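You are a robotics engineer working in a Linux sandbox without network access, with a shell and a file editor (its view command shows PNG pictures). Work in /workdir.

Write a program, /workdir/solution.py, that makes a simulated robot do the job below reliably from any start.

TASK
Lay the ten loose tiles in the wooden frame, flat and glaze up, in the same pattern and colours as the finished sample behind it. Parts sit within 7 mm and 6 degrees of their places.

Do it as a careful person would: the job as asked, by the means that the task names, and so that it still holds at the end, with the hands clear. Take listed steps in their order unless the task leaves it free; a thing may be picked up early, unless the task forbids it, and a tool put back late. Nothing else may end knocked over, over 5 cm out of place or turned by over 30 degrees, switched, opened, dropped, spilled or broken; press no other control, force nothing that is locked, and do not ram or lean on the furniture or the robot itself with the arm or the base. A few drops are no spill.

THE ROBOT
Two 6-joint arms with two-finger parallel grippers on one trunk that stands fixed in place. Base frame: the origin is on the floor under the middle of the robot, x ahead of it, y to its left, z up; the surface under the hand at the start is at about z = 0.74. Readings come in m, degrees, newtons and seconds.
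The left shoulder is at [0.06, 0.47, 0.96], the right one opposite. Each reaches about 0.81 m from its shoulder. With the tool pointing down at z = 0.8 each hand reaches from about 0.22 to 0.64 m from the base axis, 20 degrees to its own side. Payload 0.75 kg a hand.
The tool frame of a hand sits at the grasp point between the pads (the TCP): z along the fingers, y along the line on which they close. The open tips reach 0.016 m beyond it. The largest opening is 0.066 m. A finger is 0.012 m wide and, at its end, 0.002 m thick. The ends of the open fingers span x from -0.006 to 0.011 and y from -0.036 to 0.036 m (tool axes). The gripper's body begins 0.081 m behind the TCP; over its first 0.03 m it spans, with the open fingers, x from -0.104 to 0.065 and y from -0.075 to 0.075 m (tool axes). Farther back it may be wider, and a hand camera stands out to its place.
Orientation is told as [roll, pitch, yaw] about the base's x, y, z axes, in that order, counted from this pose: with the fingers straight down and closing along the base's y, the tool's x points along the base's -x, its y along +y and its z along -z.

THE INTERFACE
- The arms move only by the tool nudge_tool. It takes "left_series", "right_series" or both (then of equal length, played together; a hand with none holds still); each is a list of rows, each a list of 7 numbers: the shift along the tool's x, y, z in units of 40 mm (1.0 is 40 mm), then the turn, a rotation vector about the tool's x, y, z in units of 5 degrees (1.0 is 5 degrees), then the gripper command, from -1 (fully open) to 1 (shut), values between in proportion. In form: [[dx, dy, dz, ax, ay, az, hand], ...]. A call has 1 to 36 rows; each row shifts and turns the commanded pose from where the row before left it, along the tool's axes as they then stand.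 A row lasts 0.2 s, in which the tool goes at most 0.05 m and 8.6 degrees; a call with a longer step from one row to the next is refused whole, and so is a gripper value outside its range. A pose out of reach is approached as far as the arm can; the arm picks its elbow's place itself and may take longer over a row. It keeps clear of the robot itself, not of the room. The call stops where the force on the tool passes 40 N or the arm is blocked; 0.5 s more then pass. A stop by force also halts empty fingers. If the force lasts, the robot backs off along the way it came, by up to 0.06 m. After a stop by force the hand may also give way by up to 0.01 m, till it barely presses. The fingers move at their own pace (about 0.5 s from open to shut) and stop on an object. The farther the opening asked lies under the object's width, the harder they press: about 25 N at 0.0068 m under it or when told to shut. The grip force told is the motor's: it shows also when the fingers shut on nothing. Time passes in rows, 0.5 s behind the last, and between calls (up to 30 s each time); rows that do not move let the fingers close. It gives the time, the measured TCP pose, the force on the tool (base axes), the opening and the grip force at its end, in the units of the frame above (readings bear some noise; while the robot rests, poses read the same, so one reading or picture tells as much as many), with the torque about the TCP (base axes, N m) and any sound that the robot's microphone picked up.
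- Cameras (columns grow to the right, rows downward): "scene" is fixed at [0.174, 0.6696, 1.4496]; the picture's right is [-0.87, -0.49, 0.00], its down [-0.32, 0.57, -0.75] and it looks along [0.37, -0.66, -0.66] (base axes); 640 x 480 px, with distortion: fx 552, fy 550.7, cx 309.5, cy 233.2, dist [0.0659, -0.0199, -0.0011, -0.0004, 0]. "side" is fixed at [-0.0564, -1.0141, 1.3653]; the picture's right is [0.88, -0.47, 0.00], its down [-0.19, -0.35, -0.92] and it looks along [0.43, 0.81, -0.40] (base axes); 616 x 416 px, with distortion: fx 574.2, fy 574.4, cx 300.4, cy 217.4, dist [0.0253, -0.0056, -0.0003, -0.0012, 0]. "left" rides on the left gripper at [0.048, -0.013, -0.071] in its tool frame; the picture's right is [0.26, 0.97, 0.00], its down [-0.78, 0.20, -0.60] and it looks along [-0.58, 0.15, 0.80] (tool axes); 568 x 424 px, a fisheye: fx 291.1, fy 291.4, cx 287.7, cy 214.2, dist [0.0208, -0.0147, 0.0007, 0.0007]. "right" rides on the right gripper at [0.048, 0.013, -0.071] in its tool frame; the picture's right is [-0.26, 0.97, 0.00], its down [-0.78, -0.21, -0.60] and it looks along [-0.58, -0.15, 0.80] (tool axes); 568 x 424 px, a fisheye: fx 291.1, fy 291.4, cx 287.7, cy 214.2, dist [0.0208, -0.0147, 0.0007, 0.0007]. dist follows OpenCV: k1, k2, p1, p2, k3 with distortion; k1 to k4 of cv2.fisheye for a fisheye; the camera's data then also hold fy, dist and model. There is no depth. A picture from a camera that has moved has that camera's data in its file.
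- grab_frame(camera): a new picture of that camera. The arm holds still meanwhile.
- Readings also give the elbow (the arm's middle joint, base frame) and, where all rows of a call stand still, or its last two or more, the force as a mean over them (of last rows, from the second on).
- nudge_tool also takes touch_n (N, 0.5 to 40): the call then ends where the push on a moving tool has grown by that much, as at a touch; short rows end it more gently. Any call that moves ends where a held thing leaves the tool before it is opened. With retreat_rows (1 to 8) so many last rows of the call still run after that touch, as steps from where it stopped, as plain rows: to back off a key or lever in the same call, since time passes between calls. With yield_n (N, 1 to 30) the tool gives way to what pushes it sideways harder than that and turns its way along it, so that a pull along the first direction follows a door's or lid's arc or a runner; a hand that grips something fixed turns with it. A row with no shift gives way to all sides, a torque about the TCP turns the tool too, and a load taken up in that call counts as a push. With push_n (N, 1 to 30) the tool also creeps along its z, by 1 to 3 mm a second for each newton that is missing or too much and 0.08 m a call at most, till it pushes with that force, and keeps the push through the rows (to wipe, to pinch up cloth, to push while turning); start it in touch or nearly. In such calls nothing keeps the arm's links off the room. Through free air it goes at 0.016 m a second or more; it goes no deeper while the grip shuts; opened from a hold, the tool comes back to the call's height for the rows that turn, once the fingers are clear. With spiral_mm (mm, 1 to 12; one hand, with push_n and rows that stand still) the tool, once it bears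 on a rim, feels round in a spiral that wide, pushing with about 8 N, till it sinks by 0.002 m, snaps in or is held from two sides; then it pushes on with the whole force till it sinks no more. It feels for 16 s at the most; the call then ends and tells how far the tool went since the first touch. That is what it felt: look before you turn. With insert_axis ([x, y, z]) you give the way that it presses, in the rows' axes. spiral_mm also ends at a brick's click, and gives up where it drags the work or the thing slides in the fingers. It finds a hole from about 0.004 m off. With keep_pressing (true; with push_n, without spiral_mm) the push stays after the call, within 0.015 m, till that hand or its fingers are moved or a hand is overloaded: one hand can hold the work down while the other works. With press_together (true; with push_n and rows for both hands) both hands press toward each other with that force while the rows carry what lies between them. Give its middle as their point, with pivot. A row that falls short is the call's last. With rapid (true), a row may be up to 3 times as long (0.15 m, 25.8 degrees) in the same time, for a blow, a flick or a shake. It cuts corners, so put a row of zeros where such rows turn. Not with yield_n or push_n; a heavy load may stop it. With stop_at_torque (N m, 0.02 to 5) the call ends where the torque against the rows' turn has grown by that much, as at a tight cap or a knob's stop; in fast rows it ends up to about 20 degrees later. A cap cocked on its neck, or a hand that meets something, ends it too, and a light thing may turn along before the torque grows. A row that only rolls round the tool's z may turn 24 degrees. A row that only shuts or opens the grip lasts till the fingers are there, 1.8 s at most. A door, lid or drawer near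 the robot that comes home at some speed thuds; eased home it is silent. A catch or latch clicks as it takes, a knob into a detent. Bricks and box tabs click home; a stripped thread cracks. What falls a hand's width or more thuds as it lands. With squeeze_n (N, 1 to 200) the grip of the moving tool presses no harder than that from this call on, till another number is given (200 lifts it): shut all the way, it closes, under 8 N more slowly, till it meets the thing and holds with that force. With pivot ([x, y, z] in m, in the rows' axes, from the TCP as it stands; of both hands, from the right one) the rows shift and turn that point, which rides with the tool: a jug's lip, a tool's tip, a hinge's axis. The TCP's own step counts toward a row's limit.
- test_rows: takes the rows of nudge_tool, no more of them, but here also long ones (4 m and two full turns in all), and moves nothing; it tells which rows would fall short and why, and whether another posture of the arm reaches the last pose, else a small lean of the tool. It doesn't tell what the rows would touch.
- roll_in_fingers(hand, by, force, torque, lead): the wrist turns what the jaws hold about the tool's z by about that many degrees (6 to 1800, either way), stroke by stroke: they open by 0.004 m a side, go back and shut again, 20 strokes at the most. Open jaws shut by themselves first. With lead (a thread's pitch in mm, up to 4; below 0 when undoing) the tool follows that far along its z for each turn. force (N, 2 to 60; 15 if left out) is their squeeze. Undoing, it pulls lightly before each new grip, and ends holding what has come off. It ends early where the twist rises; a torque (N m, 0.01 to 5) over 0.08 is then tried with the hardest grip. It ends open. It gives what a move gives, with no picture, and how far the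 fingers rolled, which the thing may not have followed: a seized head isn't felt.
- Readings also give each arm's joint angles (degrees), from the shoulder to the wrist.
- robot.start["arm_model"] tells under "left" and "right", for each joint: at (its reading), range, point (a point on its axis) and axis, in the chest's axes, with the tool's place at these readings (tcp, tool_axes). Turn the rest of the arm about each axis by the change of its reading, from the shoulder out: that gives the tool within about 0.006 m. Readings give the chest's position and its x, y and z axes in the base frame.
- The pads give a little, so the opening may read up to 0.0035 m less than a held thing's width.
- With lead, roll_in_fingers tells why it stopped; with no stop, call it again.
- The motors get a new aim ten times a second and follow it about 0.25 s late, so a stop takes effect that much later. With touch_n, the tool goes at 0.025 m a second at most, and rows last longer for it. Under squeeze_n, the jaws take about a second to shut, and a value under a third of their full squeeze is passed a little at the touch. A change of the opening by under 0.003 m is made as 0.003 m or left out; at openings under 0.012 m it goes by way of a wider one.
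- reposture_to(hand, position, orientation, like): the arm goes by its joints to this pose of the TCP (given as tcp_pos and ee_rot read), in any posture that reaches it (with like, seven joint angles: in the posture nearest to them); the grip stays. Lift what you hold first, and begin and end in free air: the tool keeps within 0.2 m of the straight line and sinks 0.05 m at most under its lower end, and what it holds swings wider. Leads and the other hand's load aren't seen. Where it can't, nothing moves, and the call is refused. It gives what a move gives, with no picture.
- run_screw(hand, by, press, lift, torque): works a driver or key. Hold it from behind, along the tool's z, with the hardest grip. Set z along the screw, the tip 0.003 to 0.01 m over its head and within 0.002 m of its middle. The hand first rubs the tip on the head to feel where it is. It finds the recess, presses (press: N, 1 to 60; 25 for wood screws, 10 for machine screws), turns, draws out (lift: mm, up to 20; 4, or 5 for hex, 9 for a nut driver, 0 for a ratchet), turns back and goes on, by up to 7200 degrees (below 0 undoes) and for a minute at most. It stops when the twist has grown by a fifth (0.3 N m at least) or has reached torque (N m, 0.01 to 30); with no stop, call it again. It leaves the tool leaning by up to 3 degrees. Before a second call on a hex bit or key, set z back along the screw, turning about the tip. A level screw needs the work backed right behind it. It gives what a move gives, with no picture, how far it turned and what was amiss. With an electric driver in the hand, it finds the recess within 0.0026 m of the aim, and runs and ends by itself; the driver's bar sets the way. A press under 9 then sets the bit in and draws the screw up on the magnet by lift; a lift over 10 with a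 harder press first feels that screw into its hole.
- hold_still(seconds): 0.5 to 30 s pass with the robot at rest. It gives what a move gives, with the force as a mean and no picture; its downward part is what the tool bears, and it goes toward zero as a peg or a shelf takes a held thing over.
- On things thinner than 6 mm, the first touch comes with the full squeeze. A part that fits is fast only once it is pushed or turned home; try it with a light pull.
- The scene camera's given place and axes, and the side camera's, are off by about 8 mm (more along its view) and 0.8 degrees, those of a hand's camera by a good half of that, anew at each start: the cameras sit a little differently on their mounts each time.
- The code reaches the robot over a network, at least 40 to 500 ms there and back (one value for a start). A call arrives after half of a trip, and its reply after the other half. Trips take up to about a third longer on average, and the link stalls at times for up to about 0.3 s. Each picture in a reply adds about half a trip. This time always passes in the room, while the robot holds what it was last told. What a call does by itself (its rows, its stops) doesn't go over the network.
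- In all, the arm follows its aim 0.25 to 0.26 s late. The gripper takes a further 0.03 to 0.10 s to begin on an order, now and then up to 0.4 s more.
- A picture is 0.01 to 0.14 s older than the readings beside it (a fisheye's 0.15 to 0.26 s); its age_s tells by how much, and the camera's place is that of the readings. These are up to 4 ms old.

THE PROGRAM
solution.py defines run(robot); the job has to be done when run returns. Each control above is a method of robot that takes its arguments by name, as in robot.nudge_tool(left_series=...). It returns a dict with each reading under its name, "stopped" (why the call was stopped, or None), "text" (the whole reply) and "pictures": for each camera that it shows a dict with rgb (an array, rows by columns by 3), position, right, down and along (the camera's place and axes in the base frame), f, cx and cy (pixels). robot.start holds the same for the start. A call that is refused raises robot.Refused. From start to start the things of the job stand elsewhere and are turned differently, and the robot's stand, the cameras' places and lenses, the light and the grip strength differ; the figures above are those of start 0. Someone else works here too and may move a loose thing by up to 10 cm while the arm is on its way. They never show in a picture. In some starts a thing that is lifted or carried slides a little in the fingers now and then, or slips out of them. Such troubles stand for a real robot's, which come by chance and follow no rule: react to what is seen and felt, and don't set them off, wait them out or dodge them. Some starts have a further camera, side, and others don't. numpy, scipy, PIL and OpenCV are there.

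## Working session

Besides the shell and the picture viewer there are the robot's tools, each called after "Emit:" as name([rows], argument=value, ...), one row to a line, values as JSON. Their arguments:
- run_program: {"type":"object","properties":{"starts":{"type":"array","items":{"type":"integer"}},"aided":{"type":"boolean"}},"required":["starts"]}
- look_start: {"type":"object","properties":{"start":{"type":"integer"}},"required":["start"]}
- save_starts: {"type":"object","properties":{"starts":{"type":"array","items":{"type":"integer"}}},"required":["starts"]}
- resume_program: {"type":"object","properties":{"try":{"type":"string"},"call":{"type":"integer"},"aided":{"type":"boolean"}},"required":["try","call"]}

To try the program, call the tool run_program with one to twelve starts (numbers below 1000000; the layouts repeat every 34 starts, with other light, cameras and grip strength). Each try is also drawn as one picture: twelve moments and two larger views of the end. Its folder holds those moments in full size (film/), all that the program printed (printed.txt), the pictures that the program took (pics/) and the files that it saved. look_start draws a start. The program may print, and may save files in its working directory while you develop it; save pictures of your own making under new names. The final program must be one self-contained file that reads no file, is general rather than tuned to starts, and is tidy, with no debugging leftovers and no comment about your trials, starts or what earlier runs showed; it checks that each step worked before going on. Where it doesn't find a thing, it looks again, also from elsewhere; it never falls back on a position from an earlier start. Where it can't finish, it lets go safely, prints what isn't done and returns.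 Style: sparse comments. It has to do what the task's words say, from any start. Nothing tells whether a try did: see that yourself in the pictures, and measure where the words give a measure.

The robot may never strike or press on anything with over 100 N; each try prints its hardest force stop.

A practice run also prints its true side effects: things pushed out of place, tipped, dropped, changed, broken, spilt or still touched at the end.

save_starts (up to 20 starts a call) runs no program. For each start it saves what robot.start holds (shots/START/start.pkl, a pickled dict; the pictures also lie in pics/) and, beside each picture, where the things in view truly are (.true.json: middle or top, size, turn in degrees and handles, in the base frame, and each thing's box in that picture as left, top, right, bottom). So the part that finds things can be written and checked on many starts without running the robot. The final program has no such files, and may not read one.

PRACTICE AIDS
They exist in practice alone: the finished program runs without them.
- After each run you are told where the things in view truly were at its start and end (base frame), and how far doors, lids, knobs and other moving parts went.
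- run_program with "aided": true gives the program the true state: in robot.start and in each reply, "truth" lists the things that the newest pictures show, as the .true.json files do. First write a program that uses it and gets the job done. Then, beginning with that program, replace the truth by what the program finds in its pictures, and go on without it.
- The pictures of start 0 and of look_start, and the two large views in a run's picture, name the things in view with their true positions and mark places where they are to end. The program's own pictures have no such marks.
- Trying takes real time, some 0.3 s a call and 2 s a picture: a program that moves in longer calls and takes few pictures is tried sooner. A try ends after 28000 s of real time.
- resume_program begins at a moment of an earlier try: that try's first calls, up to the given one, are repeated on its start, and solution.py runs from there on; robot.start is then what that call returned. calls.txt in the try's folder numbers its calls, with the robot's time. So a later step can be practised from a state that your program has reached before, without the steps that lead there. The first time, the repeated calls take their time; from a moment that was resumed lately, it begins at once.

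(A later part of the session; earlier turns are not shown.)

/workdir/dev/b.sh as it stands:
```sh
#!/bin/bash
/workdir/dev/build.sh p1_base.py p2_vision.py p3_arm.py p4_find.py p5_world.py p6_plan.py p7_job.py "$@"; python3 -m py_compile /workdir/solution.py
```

```bash
cd /workdir/dev && cat p4_find.py old/v32/p5_world.py
```

```text
def grid(a, b):
    return np.stack(np.meshgrid(a, b, indexing="ij"), -1).reshape(-1, 2)


def visible_tones(view, bodies, points):
    distance = np.linalg.norm(points - view.p, axis=1)
    clear = view.shows(points) & (cast(view.p, (points - view.p) / distance[:, None], bodies)[0] > distance - 0.002)
    return tone(sample(view.rgb, view.pixels(points)[None])[0])[clear]


def wood_tone(view, bodies, frame):
    """The board's tone, which serves as the picture's white balance; None if little of it shows."""
    flat = grid(np.linspace(-0.13, 0.13, 14), np.linspace(-0.4, 0.4, 40))
    tones = visible_tones(view, bodies, frame.p + np.c_[flat, np.full(len(flat), BOARD_Z - FLOOR_Z)] @ frame.R.T)
    return np.median(tones, 0) if len(tones) > 30 else None


def hues_of(chroma, white=0.36):
    """How much of each glaze's colour a chroma shows; white gets a fixed share."""
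    size = np.linalg.norm(GLAZES, axis=1)
    along = chroma @ GLAZES.T / size
    across = np.sqrt(np.maximum((chroma ** 2).sum(-1)[..., None] - along ** 2, 0))
    return np.insert(np.clip((along - across) / size, 0, 1), 0, white, axis=-1)


def tile_hues(view, bodies, tile, wood):
    """Hues of a tile's top and of those sides that show large enough, and the top's tone."""
    flat = grid(np.linspace(-0.75, 0.75, 7), np.linspace(-0.75, 0.75, 5))
    top = visible_tones(view, bodies, tile.p + (np.c_[flat, np.ones(len(flat))] * tile.half) @ tile.R.T)
    if len(top) < 12:
        return hues_of(np.zeros(2)), None
    hues = np.percentile(hues_of(top[:, 1:] - wood[1:] + WOOD), 60, axis=0)
    for k in range(4):
        line = heading(k * np.pi / 2) + np.linspace(-0.7, 0.7, 9)[:, None] * heading((k + 1) * np.pi / 2)
        line = tile.p + (line * tile.half + UP * 0.001) @ tile.R.T
        side = visible_tones(view, bodies, line)
        if len(side) > 6 and np.linalg.norm(view.pixels(line[4]) - view.pixels(line[4] + UP * THICK)) > 9:
            hues = np.maximum(hues, 0.6 * hues_of(np.median(side, 0)[1:] - wood[1:] + WOOD))
    return hues, np.median(top, 0)


def edge_maps(view, centre, yaw, span, cell, length):
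    """Tone steps across x and across y, averaged along that length, on a level plane seen from above."""
    n, k = int(2 * span / cell) | 1, int(length / cell) | 1
    u = (np.arange(n) - n // 2) * cell
    px = view.pixels(centre + np.c_[grid(u, u), np.zeros(n * n)] @ about_z(yaw).T).reshape(n, n, 2)
    tones, hidden = tone(sample(cv2.GaussianBlur(view.rgb, (0, 0), 0.7), px)), sample(view.hidden, px, 1)
    for angle in np.arange(0, 90, 5):
        M = cv2.getRotationMatrix2D((n // 2, n // 2), -float(angle), 1)
        turned, blind = cv2.warpAffine(tones, M, (n, n)), cv2.warpAffine(hidden, M, (n, n), borderValue=1)
        maps = []
        for axis, box in enumerate(((k, 1), (1, k))):
            step = sum(np.roll(turned, -d, axis) - np.roll(turned, d, axis) for d in (1, 2)) / 2
            maps.append(cv2.blur(step * (cv2.blur(blind, (5, 5)) < 0.01)[..., None], box))
        yield yaw + angle * DEG, maps


def peaks(score, least, yaw, centre, cell):
    spots = np.argwhere((score > least) & (score == cv2.dilate(score, np.ones((15, 15), np.uint8))))
    return [(score[i, j], centre + about_z(yaw) @ [(i - len(score) // 2) * cell, (j - len(score) // 2) * cell, 0])
            for i, j in spots]


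def frame_in(view, centre, span):
    """The best fitting frame within that span of a place, or None."""
    cell, found, centre = 0.004, [], np.r_[centre[:2], RAIL_Z]
    step = tone(PAINT["rail"][0]) - tone(PAINT["floor"][0])
    inner, outer = round(FRAME_IN / cell), round(FRAME_OUT / cell)
    for yaw, maps in edge_maps(view, centre, 0, span + FRAME_OUT, cell, 0.18):
        sides = []
        for axis, sign in itertools.product((0, 1), (1, -1)):
            inward = cv2.dilate(sign * maps[axis] @ step, np.ones((3, 3), np.uint8))
            outward = cv2.dilate(-sign * maps[axis] @ step, np.ones((3, 3), np.uint8))
            sides.append(np.clip(np.minimum(np.roll(inward, -sign * inner, axis), 1.5 * np.roll(outward, -sign * outer, axis))
                                 / (step @ step), 0, 0.8))
        found += [(*spot, yaw) for spot in peaks(np.mean(sides, 0), 0.2, yaw, centre, cell)]
    best = None
    for _, p, yaw in sorted(found, key=lambda spot: -spot[0])[:4]:
        frame = Frame(p, wrap(yaw, np.pi / 2))
        edges = align(view, [frame], [frame], {frame: flat_root(0.005, 3 * DEG)}, ((10, 10), (4, 1), (3, 1)))
        if edges and edges.count > 80:
            frame.fit, frame.shown = edges.fit.mean(), edges.count
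            if best is None or frame.fit > best.fit:
                best = frame
    return best


def tile_spots(view, board, height):
    """Places over the board, turns and cell counts where the view shows the outline of a tile's top at that height."""
    cell, found, centre = 0.0025, [], np.r_[board.p[:2], height]
    half = round(WIDTH / 2 / cell)
    for yaw, maps in edge_maps(view, centre, 0, BOARD_HALF[1] + 0.06, cell, 0.036):
        steps = [np.tanh(np.sqrt(np.einsum("ijk,ijk->ij", m, m)) / 0.17) for m in maps]
        shapes = [(1, yaw, 0, [np.roll(steps[axis], d, axis) for axis in (0, 1) for d in (half, -half)])]
        for axis in (0, 1):
            sides = [np.roll(steps[axis], d, axis) for d in (2 * half, -2 * half)]
            sides += [np.roll(steps[1 - axis], (d, e), (0, 1)) for d in (half, -half) for e in (half, -half)]
            shapes.append((2, yaw + axis * np.pi / 2, 0.5 * steps[axis], sides))
        inside = 0.3 * np.maximum(*steps)
        for cells, long_way, seam, sides in shapes:
            score = (np.mean(sides, 0) + np.min(sides, 0)) / 2 - np.maximum(seam, inside)
            found += [(*spot, long_way, cells) for spot in peaks(score, 0.38, yaw, centre, cell)
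                      if (np.abs(board.local(spot[1])) < BOARD_HALF + 0.02)[:2].all()]
    kept = []
    for spot in sorted(found, key=lambda spot: -spot[0]):
        if all(np.linalg.norm(spot[1] - other[1]) > 0.012 or spot[3] != other[3] for other in kept):
            kept.append(spot)
    return kept[:24]


def read_sample(view, frame, wood):
    """Hues of the sample's cells and the strength of the seams below and right of them; None if not in view."""
    def spread(u, v, yaw):
        return (u[..., None] * np.array([np.cos(SAMPLE_SLOPE), 0, np.sin(SAMPLE_SLOPE)])
                + v[..., None] * np.array([0.0, 1.0, 0.0])) @ about_z(yaw).T

    tones = tone(cv2.GaussianBlur(view.rgb, (0, 0), 0.7))
    steep = np.sqrt(sum((cv2.Sobel(tones, -1, *d) ** 2).sum(2) for d in ((1, 0), (0, 1))))
    steep = cv2.GaussianBlur(np.tanh(steep / 0.3) * (1 - view.hidden), (0, 0), 1)
    middles = ((CELLS - 1) / 2 - np.arange(CELLS)) * PITCH
    lines, runs = (CELLS / 2 - np.arange(CELLS + 1)) * PITCH, (middles[:, None] + [-0.012, 0.012]).ravel()
    on, off = (np.vstack([grid(a, runs), grid(runs, a)]) for a in (lines, middles))
    weights = np.r_[np.full(len(on), 1 / len(on)), np.full(len(off), -1 / len(off))]
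    centre, yaw = np.r_[frame.p[:2] + [0.25, 0], SAMPLE_Z], 0
    for shifts, spins in ((grid(np.arange(-0.08, 0.081, 0.006), np.arange(-0.15, 0.151, 0.004)), np.arange(-12, 13, 4)),
                          (grid(*[np.arange(-0.006, 0.007, 0.0015)] * 2), np.arange(-3, 3.1, 1))):
        centres, turns = centre + np.c_[shifts, np.zeros(len(shifts))], yaw + spins * DEG
        scores = np.array([sample(steep, view.pixels(centres[:, None] + spread(*np.vstack([on, off]).T, a))) @ weights
                           for a in turns])
        i, j = np.unravel_index(scores.argmax(), scores.shape)
        centre, yaw = centres[j], turns[i]
    cells = grid(middles, middles)[:, None] + grid(*[np.linspace(-0.016, 0.016, 4)] * 2)
    cells = centre + spread(cells[..., 0], cells[..., 1], yaw)
    if scores.max() < 0.46 or view.shows(cells.reshape(-1, 3)).mean() < 0.97:
        return None
    chroma = sample(tones, view.pixels(cells))[..., 1:] - wood[1:] + WOOD
    seams = [[sample(steep, view.pixels(centre + spread(*(grid(middles, middles) + side).T, yaw))[None])[0]
              for side in sides] for sides in ([(-PITCH / 2, d) for d in (-0.015, 0, 0.015)],
                                               [(d, -PITCH / 2) for d in (-0.015, 0, 0.015)])]
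    return np.median(hues_of(chroma, 0.22), axis=1), np.median(seams, axis=1)


def best_pattern(hues, seams, tiles):
    """Slots with these tiles in them, coloured and arranged to agree best with the tiles' and the sample's hues and its seams."""
    @functools.cache
    def fill(free, stock):
        if not free:
            return 0, ()
        cell, options = min(free), [(-np.inf, ())]
        shapes = [((cell,), 0), ((cell, cell + CELLS), seams[0][cell])]
        shapes += [((cell, cell + 1), seams[1][cell])] if (cell + 1) % CELLS else []
        for (cells, seam), tile in itertools.product(shapes, tiles):
            if tile in stock and len(cells) == tile.cells and free.issuperset(cells):
                agreement = sum(hues[cell] + tile.hues for cell in cells)
                score, rest = fill(free.difference(cells), stock - {tile})
                options.append((score + agreement.max() - seam, ((cells, COLOURS[agreement.argmax()], tile), *rest)))
        return max(options, key=lambda option: option[0])

    return [Slot(*part) for part in fill(frozenset(range(CELLS ** 2)), frozenset(tiles))[1]]


def seen_tip(views, arm):
    """Where a hand's camera sees TIP between the open fingers, in its own axes; None if they do not stand out."""
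    view, ends = views[-1], []
    view.p, view.R = arm.mount
    brightest = np.max([other.rgb.max(2) for other in views], axis=0)
    for side in (-1, 1):
        corner = view.pixels(TIP + [0, side * arm.gap / 2, 0]).astype(int) - 55
        patch = brightest[corner[1]:corner[1] + 110, corner[0]:corner[0] + 110]
        patch = cv2.resize(patch, None, fx=4, fy=4, interpolation=cv2.INTER_CUBIC)
        limit = np.mean(np.percentile(patch, (5, 5, 75)))
        dark = cv2.morphologyEx((patch < limit).astype(np.uint8), cv2.MORPH_OPEN, np.ones((5, 5), np.uint8))
        _, labels, stats, _ = cv2.connectedComponentsWithStats(dark)
        finger = np.argwhere(labels == 1 + stats[1:, cv2.CC_STAT_AREA].argmax())[:, ::-1]
        ends.append((finger[(finger @ [0.6 * side, 1]).argmin()] + 0.5) / 4 - 0.5 + corner)
    rays = view.rays(ends)
    ranges, residue = np.linalg.lstsq(np.c_[-rays[0], rays[1]], [0, arm.gap, 0], rcond=None)[:2]
    tip = ranges @ rays / 2
    return tip @ view.R if residue[0] < 0.002 ** 2 and np.linalg.norm(view.p + tip - TIP) < 0.02 else None
class World:
    """What the pictures have shown of the frame, the tiles and the sample."""

    def __init__(self, frame):
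        self.frame, self.tiles, self.sighted, self.readings = frame, [], [], []
        self.board = Body([frame.p[0] + 0.01, frame.p[1], BOARD_Z - BOARD_HALF[2]], frame.yaw, [(np.zeros(3), BOARD_HALF, "wood")])
        table = (UP * TABLE_Z, np.eye(3), 2 * LEVEL)
        easel = (np.r_[frame.p[:2] + [0.25, 0], SAMPLE_Z], turn([0, -SAMPLE_SLOPE, 0]), np.array([0.18, 0.2, 0.003]))
        self.furniture = [table, easel] + self.board.boxes()

    @property
    def bodies(self):
        return [self.frame] + [tile for tile in self.tiles if tile.found]

    def boxes(self, without=None):
        return self.furniture + [box for body in self.bodies if body is not without for box in body.boxes()]

    def walls(self, without, level):
        """The boxes that stand above that level."""
        return [box for box in self.boxes(without) if box[0][2] + box[2][2] > level + 0.003]

    def level(self, p):
        """Height of what a tile with this middle would lie on."""
        framed = (np.abs(self.frame.local(p)[..., :2]) < FRAME_IN).all(-1)
        aboard = (np.abs(self.board.local(p)[..., :2]) < BOARD_HALF[:2]).all(-1)
        return np.where(framed, FLOOR_Z, np.where(aboard, BOARD_Z, TABLE_Z))

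    def framed(self, tile):
        """Whether a tile lies in or on the frame."""
        return np.abs(self.frame.local(tile.p)).max() < FRAME_OUT + 0.01

    def lay(self, tile):
        level = self.level(tile.p)
        tile.p, tile.R, tile.flat = tile.p * LEVEL + UP * (level + THICK / 2), about_z(tile.yaw), True
        tile.carrier = self.frame if level == FLOOR_Z else None

    def refit(self, view, tile, shift=0.007, spin=6 * DEG, also=()):
        """Seek a tile near its place, lying flat or else propped on something; keep a pose only if it fits."""
        bodies = self.bodies if tile in self.bodies else self.bodies + [tile]
        before, rating = (tile.p, tile.R, tile.flat), (tile.fit, tile.shown)
        reach = int(np.clip(2.2 * shift * view.f[0] / np.linalg.norm(tile.p - view.p), 6, 60))
        best = 0.0, before, rating
        for flat in (True, False):
            tile.p, tile.R, tile.flat = before
            if flat or tile.flat:
                self.lay(tile)
            if not flat and tile.flat:
                tile.p, tile.flat = tile.p + UP * 0.004, False
            root = flat_root(shift, spin) if flat else np.diag([shift, shift, 0.004, 8 * DEG, 8 * DEG, spin])
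            edges = align(view, bodies, [tile], {tile: root}, ((reach, 50 if flat else 150), (max(reach // 4, 4), 10), (3, 1)), also)
            if edges:
                score = edges.rate(tile) - self.oddness(tile)
                if score > max(best[0], 0.42) and tile.shown >= 3 and tile.fit > 0.3:
                    best = score, (tile.p, tile.R, flat), (tile.fit, tile.shown)
            if best[0] > 0.72 and not also:
                break
        (tile.p, tile.R, tile.flat), (tile.fit, tile.shown) = best[1:]
        if tile.flat or not self.raised(tile):
            self.lay(tile)
        return best[0]

    def oddness(self, tile):
        """How much speaks against a tile's pose: cutting into a wall, hovering, or being propped at all."""
        level = self.level(tile.p)
        if tile.flat:
            return 40 * np.clip(-clearance(tile.place(tile.rim) - UP * 0.02, self.walls(tile, level)) - 0.003, 0, 0.003)
        low = tile.place(tile.corners)[:, 2].min() - level
        hover = max(abs(self.support(tile)) - 0.003, min(low - 0.0015, 0.006 - low), 0)
        return 0.08 + 40 * hover + 0.1 * (not self.raised(tile))

    def refit_held(self, view, tile, grip, across):
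        """Let a held tile slide and swing between the pads if that fits clearly better; gives the root of its pose covariance."""
        axes = np.array([np.cross(across, tile.R[:, 2]), across, tile.R[:, 2]]).T
        twists = np.block([[axes, np.cross(axes.T, tile.p - grip).T], [np.zeros((3, 3)), axes]])
        still = twists * [0.0012, 0.0007, 0.001, DEG, 1.5 * DEG, DEG]
        moved = twists * [0.003, 0.001, 0.002, DEG, 3.5 * DEG, DEG]
        p, R, options = tile.p, tile.R, []
        changes = itertools.product([moved], np.linspace(-0.012, 0.012, 5), (-6 * DEG, 0, 6 * DEG))
        for root, slide, swing in [(still, 0, 0), *changes]:
            Q = turn(across * swing)
            tile.p, tile.R = grip + Q @ (p + axes[:, 0] * slide - grip), Q @ R
            edges = align(view, self.bodies, [tile], {tile: root}, ((8 if root is still else 20, 30), (6, 5), (3, 1)))
            options.append(((edges.fit.mean() if edges else 0) - 0.08 * (root is moved) - 5 * abs(slide), tile.p, tile.R))
        _, tile.p, tile.R = max(options, key=lambda option: option[0])
        return still

    def raised(self, tile):
        """Whether a corner of a tile is high enough to rest on a rail or on another tile."""
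        return tile.place(tile.corners)[:, 2].max() > self.level(tile.p) + THICK + 0.0048

    def support(self, tile):
        """How far a tile's underside hovers over the things beneath it."""
        return clearance(tile.place(tile.rim * 0.97 - UP * THICK / 2), self.boxes(tile))

    def observe(self, view, root, loose, held=None):
        """Fit the view and all bodies together, those in loose less bound to their places; None if that fails."""
        bodies = self.bodies
        before = [(body.p, body.R) for body in bodies]
        free = {view: root}
        for body in bodies:
            slack = 0.0025 if body in loose and view.judges(body) else 0.0006
            spin = slack / (0.2 if body is self.frame else 0.07)
            free[body] = held[1] if held and body is held[0] else flat_root(slack, spin) if body.flat else full_root(slack, spin)
        edges = align(view, bodies, bodies, free, ((16, 20), (5, 1), (3, 1)) if view.fisheye else ((4, 1), (3, 1)))
        for body in bodies:
            body.fit, body.shown = 0.0, 0
            if edges:
                edges.rate(body)
        if edges and edges.fit.mean() > 0.35:
            for tile in bodies[1:]:
                if not (tile.flat or tile.carrier is view or self.raised(tile)) and view.judges(tile):
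                    self.lay(tile)
            return edges
        for body, pose in zip(bodies, before):
            body.p, body.R = pose
        return None

    def review(self, view):
        """Seek those bodies anew that should show well and do not; one that is missed twice is lost."""
        for body in self.bodies:
            way = view.p - body.p
            if body.shown >= (15 if body is self.frame else 6) and way[2] > 0.35 * np.linalg.norm(way) and body.carrier is not view:
                there = body.fit > 0.25 or body is not self.frame and self.refit(view, body)
                body.missed = 0 if there else body.missed + 1
                body.found = body.missed < 2

    def refind_frame(self, view, root):
        """Seek the frame round its last place; the tiles in it are taken to have gone with it."""
        frame, bodies = self.frame, self.bodies
        seen, before = frame_in(view, frame.p, 0.14), (frame.p, frame.R)
        if seen is None:
            return False
        relocate(frame, seen.p, seen.R, self.tiles)
        edges = align(view, bodies, [frame], {view: root, frame: flat_root(0.03, 3 * DEG)}, ((10, 20), (4, 1), (3, 1)))
        if edges is None or edges.count < 80 or edges.fit.mean() < 0.5:
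            relocate(frame, *before, self.tiles)
            return False
        frame.found, frame.missed = True, 0
        return True

    def refind_tile(self, view, tile):
        """Seek a lost tile at its last place, and else all over the board."""
        if self.refit(view, tile) > 0.6 and not self.taken(view, tile):
            tile.found, tile.missed = True, 0
            return
        for seen in self.discover(view, np.array([BOARD_Z, FLOOR_Z - 0.005, FLOOR_Z, FLOOR_Z + 0.008]) + THICK):
            lost = [tile for tile in self.tiles if not tile.found and tile.cells == seen.cells and seen.colour in (tile.colour, "white")]
            if lost:
                min(lost, key=lambda tile: np.linalg.norm(tile.p - seen.p) + (tile.colour != seen.colour)).become(seen)

    def take_stock(self, view):
        """Let a view vote for the loose tiles that it shows, and note their colours and the sample's."""
        self.tiles = []
        for seen in self.discover(view, [BOARD_Z + THICK]):
            self.tiles.append(seen)
            same = next((tile for tile in self.sighted if tile.cells == seen.cells and np.linalg.norm(tile.p - seen.p) < 0.02), None)
            if same is None:
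                self.sighted.append(seen)
            else:
                same.votes += seen.votes
                same.become(same if same.found else seen)
                same.paint(seen.hues)
        self.tiles = []
        for tile in sorted(self.sighted, key=lambda tile: -tile.votes):
            if tile.found and len(self.tiles) < TILES and not self.overlaps(tile):
                self.tiles.append(tile)
        if (wood := wood_tone(view, self.bodies, self.frame)) is not None:
            for tile in self.tiles:
                if tile.fit > 0.45:
                    tile.paint(tile_hues(view, self.bodies, tile, wood)[0])
            if reading := read_sample(view, self.frame, wood):
                self.readings.append(reading)

    def discover(self, view, heights):
        """Yield the unknown tiles that show with their tops at these heights, the clearest first."""
        wood, options = wood_tone(view, self.bodies, self.frame), []
        for height in heights if wood is not None else []:
            for score, p, yaw, cells in tile_spots(view, self.board, height):
                tile = Tile(p - UP * THICK / 2, yaw, "white", cells)
                if self.taken(view, tile):
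                    continue
                top = tile_hues(view, self.bodies + [tile], tile, wood)[1]
                if top is None or np.linalg.norm(top[1:] - wood[1:]) < 0.1 and top[0] < wood[0] + 0.15:
                    continue
                tile.paint(hues_of(top[1:] - wood[1:] + WOOD))
                tile.flat = abs(self.level(p) + THICK - height) < 0.002
                fit = self.refit(view, tile, 0.004, 4 * DEG)
                tile.paint(tile_hues(view, self.bodies + [tile], tile, wood)[0])
                if fit > 0.62 - 0.2 * score and (tile.colour != "white" or top[0] > wood[0] - 0.15):
                    tile.votes = fit + score - 0.8
                    options.append(tile)
        for tile in sorted(options, key=lambda tile: -tile.votes - tile.flat):
            if not self.taken(view, tile):
                yield tile

    def overlaps(self, tile):
        inner = tile.place(tile.rim * 0.6 + UP * 0.002)
        return any((np.abs(other.local(inner)) < other.half + UP * 0.002).all(1).any() for other in self.bodies[1:])

    def taken(self, view, tile):
        """Whether a known tile already fills this one's place, or accounts for it in the picture."""
        rays = tile.place(tile.rim * 0.6 + UP * 0.002) - view.p
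        who = cast(view.p, rays / np.linalg.norm(rays, axis=1)[:, None], self.bodies)[1]
        return self.overlaps(tile) or any(i and body.fit > 0.4 and (who == i).mean() > 0.7 for i, body in enumerate(self.bodies))

    def pattern(self):
        """The slots for the tiles found, and how many cells and tiles seem to be of another colour; no slots while anything is missing."""
        tiles = self.bodies[1:]
        if not self.readings or len(tiles) != TILES or sum(tile.cells for tile in tiles) != CELLS ** 2:
            return [], np.inf
        hues = np.max([hues for hues, _ in self.readings], axis=0)
        slots = best_pattern(hues, np.mean([seams for _, seams in self.readings], axis=0), tiles)
        shown = np.array(COLOURS)[hues.argmax(1)].reshape(CELLS, CELLS)
        return slots, sum(colour != slot.colour for slot in slots for colour in (slot.tile.colour, *shown[tuple(slot.spots.T)]))

    def misfit(self, slot):
        """How far a slot's tile lies from its place, and by what angle."""
        tile = slot.tile
        return (np.linalg.norm(self.frame.local(tile.p) - slot.middle),
                abs(wrap(tile.yaw - self.frame.yaw - slot.yaw, tile.period)))

    def seated(self, slot, shift, spin):
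        off, turned = self.misfit(slot)
        return slot.tile.found and slot.tile.flat and off < shift and turned < spin
```

```bash
cd /workdir/dev && cat p7_job.py
```

```text
MOUNTING = full_root(0.008, 0.8 * DEG)
INSPECTION = ((-0.04, 0.05, 0.87, 45, 25), (-0.14, 0.09, 0.9, 45, 35))


class Job:
    def __init__(self, robot):
        self.robot = robot
        self.arms = [Arm(robot, name) for name in ("left", "right")]
        self.cameras = [name for name in ("scene", "side") if name in robot.start["pictures"]]
        self.arm = self.world = self.plan = self.held = self.hold = None
        self.calibration = {arm: (arm.error, arm.doubt) for arm in self.arms}
        self.stirred, self.blind, self.inspected = [], 0, False

    def picture(self, camera):
        return View(self.robot.grab_frame(camera=camera)["pictures"][camera])

    def glance(self, camera):
        """Look through a fixed camera."""
        view, world = self.picture(camera), self.world
        align(view, world.bodies, world.bodies, {view: full_root(0.014, DEG)}, ((30, 100), (6, 10), (3, 1)))
        return view if world.observe(view, full_root(0.003, 0.2 * DEG), []) else None

    def carry(self):
        """Put the held tile where the hand has it."""
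        p, R, _ = self.arm.pose()
        self.held.p, self.held.R = p + R @ self.hold[0], R @ self.hold[1]

    def sight(self, view):
        """Put the working hand's view, and with it any held tile, where the arm's model has them."""
        if self.held:
            self.carry()
            self.held.carrier = view
        return self.arm.sight(view)

    def orient(self, view):
        """Seek a view more widely if it fits its surroundings poorly, and take over a clearly better fit."""
        arm, bodies = self.arm, self.world.bodies
        steady = [body for body in bodies if body is self.world.frame or body not in (self.held, *self.stirred)]

        def seek(*levels):
            edges = align(view, bodies, steady, {view: self.sight(view)}, levels)
            return edges.fit.sum() / (edges.count + 20) if edges else 0, edges

        near = seek((16, 20), (5, 1), (3, 1))[0] if self.plan else 0
        if near < 0.55:
            doubt, arm.doubt = arm.doubt, arm.doubt + np.diag(10 * arm.PLAY) ** 2 * bool(self.plan)
            far, edges = seek((70, 300), (16, 30), (5, 1), (3, 1))
            if far > max(near + 0.08, 0.45 if self.plan else 0.28):
                return arm.learn(edges.moved[view])
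            arm.doubt = doubt

    def look(self, *watched):
        """Look through the working hand's camera and bring the arm's model and the world up to date."""
        arm, world, tile = self.arm, self.world, self.held
        view = self.picture(arm.name)
        if tile and arm.gap < WIDTH - 0.01:
            self.let_slip()
            raise Upset("the tile slipped out")
        self.orient(view)
        root, held = self.sight(view), None
        if tile:
            held = tile, world.refit_held(view, tile, arm.tip, arm.pose()[1][:, 1])
        for other in self.stirred:
            world.refit(view, other)
        near = [body for body in world.bodies if any(np.linalg.norm(body.p - other.p) < 0.2 for other in self.stirred)]
        edges = world.observe(view, root, [*watched, *near] if self.plan else world.bodies, held)
        self.stirred = []
        if edges:
            arm.learn(edges.moved[view], edges.narrow[view])
            if tile:
                (p, R, _), (eye, axes) = arm.pose(), arm.camera()
                Q = axes @ view.R.T
                self.hold = R.T @ (eye + Q @ (tile.p - view.p) - p), R.T @ Q @ tile.R
        else:
            self.sight(view)
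        world.review(view)
        self.blind = 0 if edges or not self.plan else self.blind + 1
        world.frame.found &= self.blind < 3
        for body in watched if arm.tip[2] > CARRY_Z - 0.015 else []:
            if (body.shown < 3 or body.fit < 0.3) and view.judges(body):
                body.found = bool(world.refit(view, body) or world.refit(view, body, 0.015, 12 * DEG))
        if not all(body.found for body in (world.frame, *watched)):
            raise Upset("something has moved")
        return view if edges else None

    def let_slip(self):
        tile, self.held = self.held, None
        tile.p, tile.found, tile.carrier = self.arm.tip * LEVEL + UP * FLOOR_Z, False, None

    def travel(self, tip, R, opening=None):
        """Rise, cross high enough over everything and come down to a pose."""
        arm, path = self.arm, None
        if arm.adrift:
            arm.anchor()
        boxes = self.world.boxes(self.held) if self.world else []
        points = hand_points(OPEN, 0.005)
        if self.held:
            points = np.vstack([points, self.hold[0] + self.held.corners @ self.hold[1].T])
        if opening is not None and arm.tip[2] < CARRY_Z - 0.012:
            self.rise()
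        arm.grip = arm.grip if opening is None else opening
        for height in (CARRY_Z, 0.825, 0.86, 0.91):
            over = np.r_[tip[:2], max(tip[2], height)]
            if path and not arm.postures(over, R):
                break
            up = arm.line(arm.tip + UP * max(height - arm.tip[2], 0), 0.012)
            across = arm.route(over, R, up[-1])
            path = up + up[-1:] + across + (across[-1:] + arm.route(tip, R, across[-1], 0.015) if over[2] > tip[2] else [])
            if min(clearance(p + points @ Q.T, boxes) for p, Q, _ in map(arm.pose, across)) > 0.009:
                break
        arm.follow(path)

    def rise(self, back=np.zeros(3)):
        """Back off and lift the hand straight up to carrying height."""
        arm = self.arm
        tip = arm.tip + back
        up = arm.line(tip) if back.any() else []
        arm.follow(up + [arm.approach(np.r_[tip[:2], z], arm.pose()[1], arm.q, [0, 1, 2])
                         for z in np.linspace(tip[2], max(CARRY_Z, tip[2]), 5)[1:]])

    def settle(self, point, R, offset=np.zeros(3), slack=0.001, free=True):
        """Bring a point that rides with the hand to a place: with the wrist if need be, then finely without it."""
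        arm = self.arm
        p, Q, _ = arm.pose()
        twist = turn_of(R @ Q.T)
        if free and (abs(twist[2]) > DEG or np.linalg.norm(twist) > 2.5 * DEG or np.linalg.norm(point - Q @ offset - p) > 0.015):
            arm.follow(arm.route(point - R @ offset + UP * 0.004, R, arm.q, 0.01))
        for _ in range(2):
            p, Q, _ = arm.pose()
            if np.linalg.norm(point - Q @ offset - p) > slack:
                arm.follow(arm.line(point - Q @ offset), free)

    def park(self):
        if self.arm:
            self.travel(np.array([0.25, 0.45 * self.arm.side, 0.98]), TOOL_DOWN, None if self.held else OPEN)
            self.arm = self.arm if self.held else None

    def use(self, arm):
        if arm is not self.arm:
            self.park()
            self.arm = arm

    def visit(self, arm, spot, height, azimuth, lean):
        """Hold the open hand over a spot, or as near to it as the arm reaches."""
        self.use(arm)
        tip, R = np.r_[spot[:2], height], leaning(-arm.side * azimuth * DEG, lean * DEG)
        while arm.spare(tip, R) < 0.02:
            tip = tip + 0.01 * heading(bearing(arm.shoulder - tip))
        self.travel(tip, R, None if self.held else OPEN)

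    def forget(self):
        """Drop what the arms have learnt since their calibration, as a false fit may have misled them."""
        self.blind = 0
        for arm in self.arms:
            arm.error, arm.doubt = self.calibration[arm]

    def find_frame(self):
        """Find the frame through a fixed camera, or else through a hand's; all else is placed relative to it."""
        ahead = np.array([0.55, 0, 0])
        self.forget()
        for self.arm in self.arms:
            self.park()
        for camera in self.cameras + self.arms:
            if camera in self.arms:
                self.visit(camera, ahead - [0.12, 0, 0], 0.95, 30, 20)
                view = self.picture(camera.name)
            else:
                view = self.picture(camera)
            frame = frame_in(view, ahead, 0.3)
            if frame and frame.fit > 0.4:
                align(view, [frame], [frame], {view: MOUNTING, frame: flat_root(0.03, 3 * DEG)}, ((4, 1), (3, 1)))
                self.world = World(frame)
                return self.world.take_stock(view)
        raise Stuck("the frame was not found")

    def calibrate(self, arm):
        """Learn an arm's errors from several views of the kit, and where its camera sees its fingers."""
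        views = []
        for x, y, *stance in ((-0.09, 0.26, 0.92, 0, 0), (-0.07, 0.09, 0.88, 20, 30), (-0.06, 0.22, 0.84, 90, 35),
                              (-0.15, 0.2, 0.9, 30, 0), (-0.1, 0.3, 0.88, -30, 10)):
            self.visit(arm, self.world.frame.p + [x, y * arm.side, 0], *stance)
            if view := self.look():
                self.world.take_stock(view)
                views.append(view)
            if len(views) > 2 and (tip := seen_tip(views, arm)) is not None:
                arm.learn_tip(tip)
                self.calibration[arm] = arm.error, arm.doubt
                return arm.find_origin(self.world.frame.p + [-0.05, 0.17 * arm.side, 0.05])
        raise Stuck("the %s hand could not be placed" % arm.name)

    def survey(self):
        """Calibrate both arms, find all tiles and read the sample."""
        world = self.world
        for arm in self.arms:
            self.calibrate(arm)
        more = itertools.product(((0.9, -30, 10), (0.86, 50, 25), (0.95, 0, -10)), (0.34, 0.18), self.arms)
        for camera in [*self.cameras, *more]:
            if len(world.readings) > 1 and world.pattern()[1] == 0:
                break
            if camera in self.cameras:
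                self.park()
                view = self.glance(camera)
            else:
                stance, y, arm = camera
                self.visit(arm, world.frame.p + [-0.06, y * arm.side, 0], *stance)
                view = self.look()
            if view:
                world.take_stock(view)
        slots, doubts = world.pattern()
        if doubts > 2:
            raise Stuck("the tiles and the sample could not be matched")
        for slot in slots:
            slot.tile.paint(2.0 * (np.array(COLOURS) == slot.colour))
        world.tiles = world.bodies[1:]
        self.plan = Planner(world, self.arms, slots)

    def search(self, lost):
        """Look for a lost thing round its last place, then from elsewhere."""
        world, self.inspected = self.world, False
        if lost is world.frame:
            self.forget()
            self.park()
            if self.cameras and world.refind_frame(self.picture(self.cameras[0]), MOUNTING):
                return
        near, far = sorted(self.arms, key=lambda arm: np.linalg.norm(arm.shoulder - lost.p))
        near, far = (self.arm, self.arm) if self.held else (near, far)
        looks = [(near, lost.p - [0.03, 0, 0], 0.9, 0, 5), (near, lost.p + [0, 0.05 * near.side, 0], 0.88, 70, 15),
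                 (far, lost.p - [0.05, 0, 0], 0.92, 40, 20)]
        looks += [(arm, world.frame.p + [-0.08, y * arm.side, 0], 0.93, azimuth, 5)
                  for azimuth in (0, 45) for arm in (near, far) for y in (0.1, 0.3)]
        for stance in looks:
            self.visit(*stance)
            if lost is world.frame:
                view = self.picture(self.arm.name)
                world.refind_frame(view, self.sight(view))
            elif view := self.look():
                world.refind_tile(view, lost)
            if lost.found:
                return
        raise Stuck("the frame was lost" if lost is world.frame else "a %s tile was lost" % lost.colour)

    def hover(self, arm, tile, tip, R, opening):
        """Go over the place of a grasp or push and check that the tile is still as planned for."""
        before = tile.place(tile.corners)
        self.use(arm)
        self.travel(np.r_[tip[:2], max(CARRY_Z, tip[2] + 0.025)], R, opening)
        self.look(tile)
        if np.abs(tile.place(tile.corners) - before).max() > 0.005:
            raise Upset("the tile lies otherwise than thought")

    def pick(self, grasp):
        arm, tile = grasp.arm, grasp.tile
        self.hover(arm, tile, tile.place(grasp.point), tile.R @ grasp.axes, grasp.opening)
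        tip, R = tile.place(grasp.point), tile.R @ grasp.axes
        self.settle(tip + UP * 0.011, R, slack=0.0015)
        self.stirred = [tile]
        for _ in range(3):
            self.settle(tip, R, slack=0.0012, free=False)
            self.look(tile)
            tip, miss = tile.place(grasp.point), tile.place(grasp.point) - arm.tip
            if np.linalg.norm(miss) > 0.009:
                raise Upset("the fingers are not round the tile")
            if abs(miss[2]) < 0.0015 and np.linalg.norm(miss) < 0.003:
                break
        arm.fingers(0)
        if not WIDTH - 0.005 < arm.gap < WIDTH + 0.004:
            self.stirred = [tile]
            arm.fingers(grasp.opening)
            raise Upset("the grasp failed")
        p, R, _ = arm.pose()
        self.held, self.hold = tile, (R.T @ (tile.p - p) * [1, 0, 1], R.T @ tile.R)
        tile.carrier = None
        self.rise()
        self.look()

    def release_height(self, landing):
        """How far over its landing a tile has to be let go for the opening fingers to clear everything."""
        points = np.vstack([hand_points(WIDTH), hand_points(RELEASE)]) - self.hold[0]
        lifts = np.arange(0.002, 0.03, 0.0005)
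        clear = clearance(landing.place + lifts[:, None, None] * UP + points @ landing.R.T, self.world.boxes(self.held)) > 0.0016
        return lifts[clear].min(initial=lifts[-1])

    def set_down(self, slot):
        arm, tile, plan = self.arm, self.held, self.plan

        def aim(before=None):
            places, yaws, costs, lined = plan.spots(slot)
            costs = costs + (60 * np.linalg.norm(places - before.place, axis=1) if before else 0)
            landing = plan.landing(arm, tile, self.hold, (places, yaws, costs, lined), arm.pose()[1], 0 if before else 0.0015)
            if landing.cost == np.inf:
                raise Stuck("there is no place to set a tile down")
            return landing

        def miss(landing):
            p, R, _ = arm.pose()
            offsets = self.hold[0] + tile.corners @ self.hold[1].T
            return np.abs((p + offsets @ R.T - landing.place - (offsets - self.hold[0]) @ landing.R.T)[:, :2]).max()

        landing = aim()
        self.travel((landing.place - landing.R @ self.hold[0]) * LEVEL + UP * CARRY_Z, landing.R)
        self.look()
        landing = aim(landing)
        for hovering in (True, False):
            for _ in range(3):
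                if miss(landing) > (0.03 if hovering else 0.004):
                    raise Upset("the tile is not over its place")
                lift = self.release_height(plan.snug(arm, slot, landing, self.hold))
                self.settle(landing.place + UP * (max(lift + 0.004, THICK + 0.0035) if hovering else lift),
                            landing.R, self.hold[0], 0.0008, hovering)
                self.look()
                landing = aim(landing)
                if miss(landing) < (0.0014 if hovering else 0.002):
                    break
        for _ in range(2):
            snug = plan.snug(arm, slot, landing, self.hold)
            if np.abs(snug.place - tile.p)[:2].max() > 0.001:
                self.settle(snug.place + UP * self.release_height(snug), snug.R, self.hold[0], 0.0008, False)
                self.look()
        self.carry()
        self.world.lay(tile)
        self.held, self.stirred = None, [tile]
        arm.fingers(RELEASE)
        self.rise()
        self.look(tile)

    def push(self, push):
        arm, tile, frame, propped = push.arm, push.tile, self.world.frame, not push.tile.flat

        def start():
            depth = tile.half[2] - push.contact[2]
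            return tile.place(push.contact - push.way * push.standoff) - nose(push.axes, depth, tile.R @ push.normal)

        self.hover(arm, tile, start(), push.axes, 0)
        self.settle(start() + UP * 0.01, push.axes, slack=0.0015)
        self.settle(start(), push.axes, free=False)
        self.look(tile)
        self.stirred = [tile]
        if arm.tip[2] > start()[2] + 0.003:
            raise Upset("the fingers did not get down beside the tile")
        way, touch = tile.R @ push.way, tile.place(push.contact)
        length = max((frame.place(push.end) - touch) @ way, 0)
        for stage in np.linspace(0, length, int(length / 0.012) + 2)[1:].tolist() + [length]:
            p, R, _ = arm.pose()
            goal = touch + way * stage - nose(R, tile.half[2] - push.contact[2], tile.R @ push.normal)
            if (goal - p) @ way > 0.001:
                arm.follow(arm.line(goal, 0.004), False)
            if (goal - arm.tip) @ way > 0.007:
                break
        tile.p = tile.p + way * LEVEL * max(stage - (goal - arm.tip) @ way, 0)
        self.rise(-way * 0.003)
        if propped:
            self.visit(arm, tile.p - [0.03, 0, 0], 0.84, 45, 25)  # the shut fingers would hide whether it has dropped
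        self.look(tile)

    def recover(self):
        """Get the hand up and clear after an upset, and see how things stand."""
        arm = self.arm
        if self.held and arm.gap < WIDTH - 0.01:
            self.let_slip()
        self.rise()
        if self.plan and self.world.frame.found:
            self.look()

    def advance(self, slot):
        self.plan.arm, self.inspected = self.arm, False
        slot.tries += 1
        if slot.tries > 30:
            raise Stuck("%s would not go in" % slot)
        move = self.plan.next_move(slot)
        if isinstance(move, Push):
            self.push(move)
        elif move:
            self.pick(move)
        elif self.world.seated(slot, *LOOSE):
            slot.done = True
        else:
            slot.tries += 3
            if self.world.framed(slot.tile):
                self.inspect()
            else:
                slot.tile.found = False

    def inspect(self):
        """Look the work over with both hands; it takes views from both sides to tell a propped tile from a shifted one."""
        world, views = self.world, []
        tiles = [tile for tile in world.bodies[1:] if world.framed(tile)]
        for arm, (x, y, *stance) in itertools.product(sorted(self.arms, key=lambda arm: arm is not self.arm), INSPECTION):
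            self.visit(arm, world.frame.p + [x, y * arm.side, 0], *stance)
            self.stirred = tiles
            views.append(self.look())
        if not all(views):
            raise Upset("the work could not be checked")
        for view in views[:-1]:
            align(view, world.bodies, world.bodies, {view: full_root(0.001, 0.3 * DEG)}, ((5, 1), (3, 1)))
        for tile in tiles:
            tile.found = bool(world.refit(views[-1], tile, 0.004, 3 * DEG, views[:-1]))
        self.inspected = True

    def open_slots(self):
        for slot in self.plan.slots:
            bounds = LIMIT if slot.tries > 20 else LOOSE if slot.done or slot.tries > 5 else TIGHT
            slot.done = self.world.seated(slot, *bounds) and slot.tile is not self.held
        return [slot for slot in self.plan.slots if not slot.done]

    def step(self):
        """Do the next thing; False once all tiles have been seen in their places."""
        world = self.world
        if not self.plan:
            self.survey() if world and world.frame.found else self.find_frame()
            return True
        slots = self.open_slots()
        lost = [body for body in (world.frame, *world.tiles) if not body.found]
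        if lost and (lost[0] is world.frame or not self.held):
            self.search(lost[0])
        elif self.held:
            self.set_down(next(slot for slot in slots if slot.tile is self.held))
        elif slots:
            self.advance(min(slots, key=lambda slot: not world.framed(slot.tile)))
        elif not self.inspected:
            self.inspect()
        else:
            return False
        return True

    def work(self, step, tries):
        """Repeat a step until it says that it is through, recovering from upsets."""
        upset = False
        for _ in range(tries):
            try:
                if upset and self.arm:
                    self.recover()
                upset = False
                if not step():
                    return
            except (Upset, self.robot.Refused):
                upset = True
        raise Stuck("too many steps went wrong")

    def withdraw(self):
        """Set down anything held where the hand is and take the hand away."""
        if self.held:
            arm = self.arm
            for _ in range(3):
                self.carry()
                arm.follow(arm.line(arm.tip - UP * np.clip(self.world.support(self.held) - 0.003, 0, self.held.p[2] - BOARD_Z)), False)
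            arm.fingers(RELEASE)
            self.held = None
        self.park()


def run(robot):
    job = Job(robot)
    try:
        job.work(job.step, 250)
        print("All tiles are laid.")
    except Stuck as trouble:
        left = [str(slot) for slot in job.open_slots()] if job.plan else ["all tiles"]
        print("Stopped, as %s. Not laid: %s." % (trouble, "; ".join(left) or "none"))
    try:
        job.work(job.withdraw, 4)
    except Stuck:
        print("The hand could not be taken away.")
```

```bash
cd /workdir/dev && mkdir -p old/v33exp && cp p5_world.py old/v33exp/ && cp old/v32/p?_*.py . && ./b.sh && cp ../solution.py final_v32.py && grep -nE "truth|os\.|pickle|imwrite|open\(" ../solution.py; wc ../solution.py; ls ../runs | tail -15; python3 -c "
for s in range(400,440): print(s, s%34, end=' | ')"
```

```text
  1938  12832 101591 ../solution.py
039_start311
039_start314
040_start309
041_start345
041_start348
041_start349
041_start350
041_start351
041_start352
041_start353
041_start354
041_start355
041_start358
041_start364
041_start365
400 26 | 401 27 | 402 28 | 403 29 | 404 30 | 405 31 | 406 32 | 407 33 | 408 0 | 409 1 | 410 2 | 411 3 | 412 4 | 413 5 | 414 6 | 415 7 | 416 8 | 417 9 | 418 10 | 419 11 | 420 12 | 421 13 | 422 14 | 423 15 | 424 16 | 425 17 | 426 18 | 427 19 | 428 20 | 429 21 | 430 22 | 431 23 | 432 24 | 433 25 | 434 26 | 435 27 | 436 28 | 437 29 | 438 30 | 439 31 | 
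```

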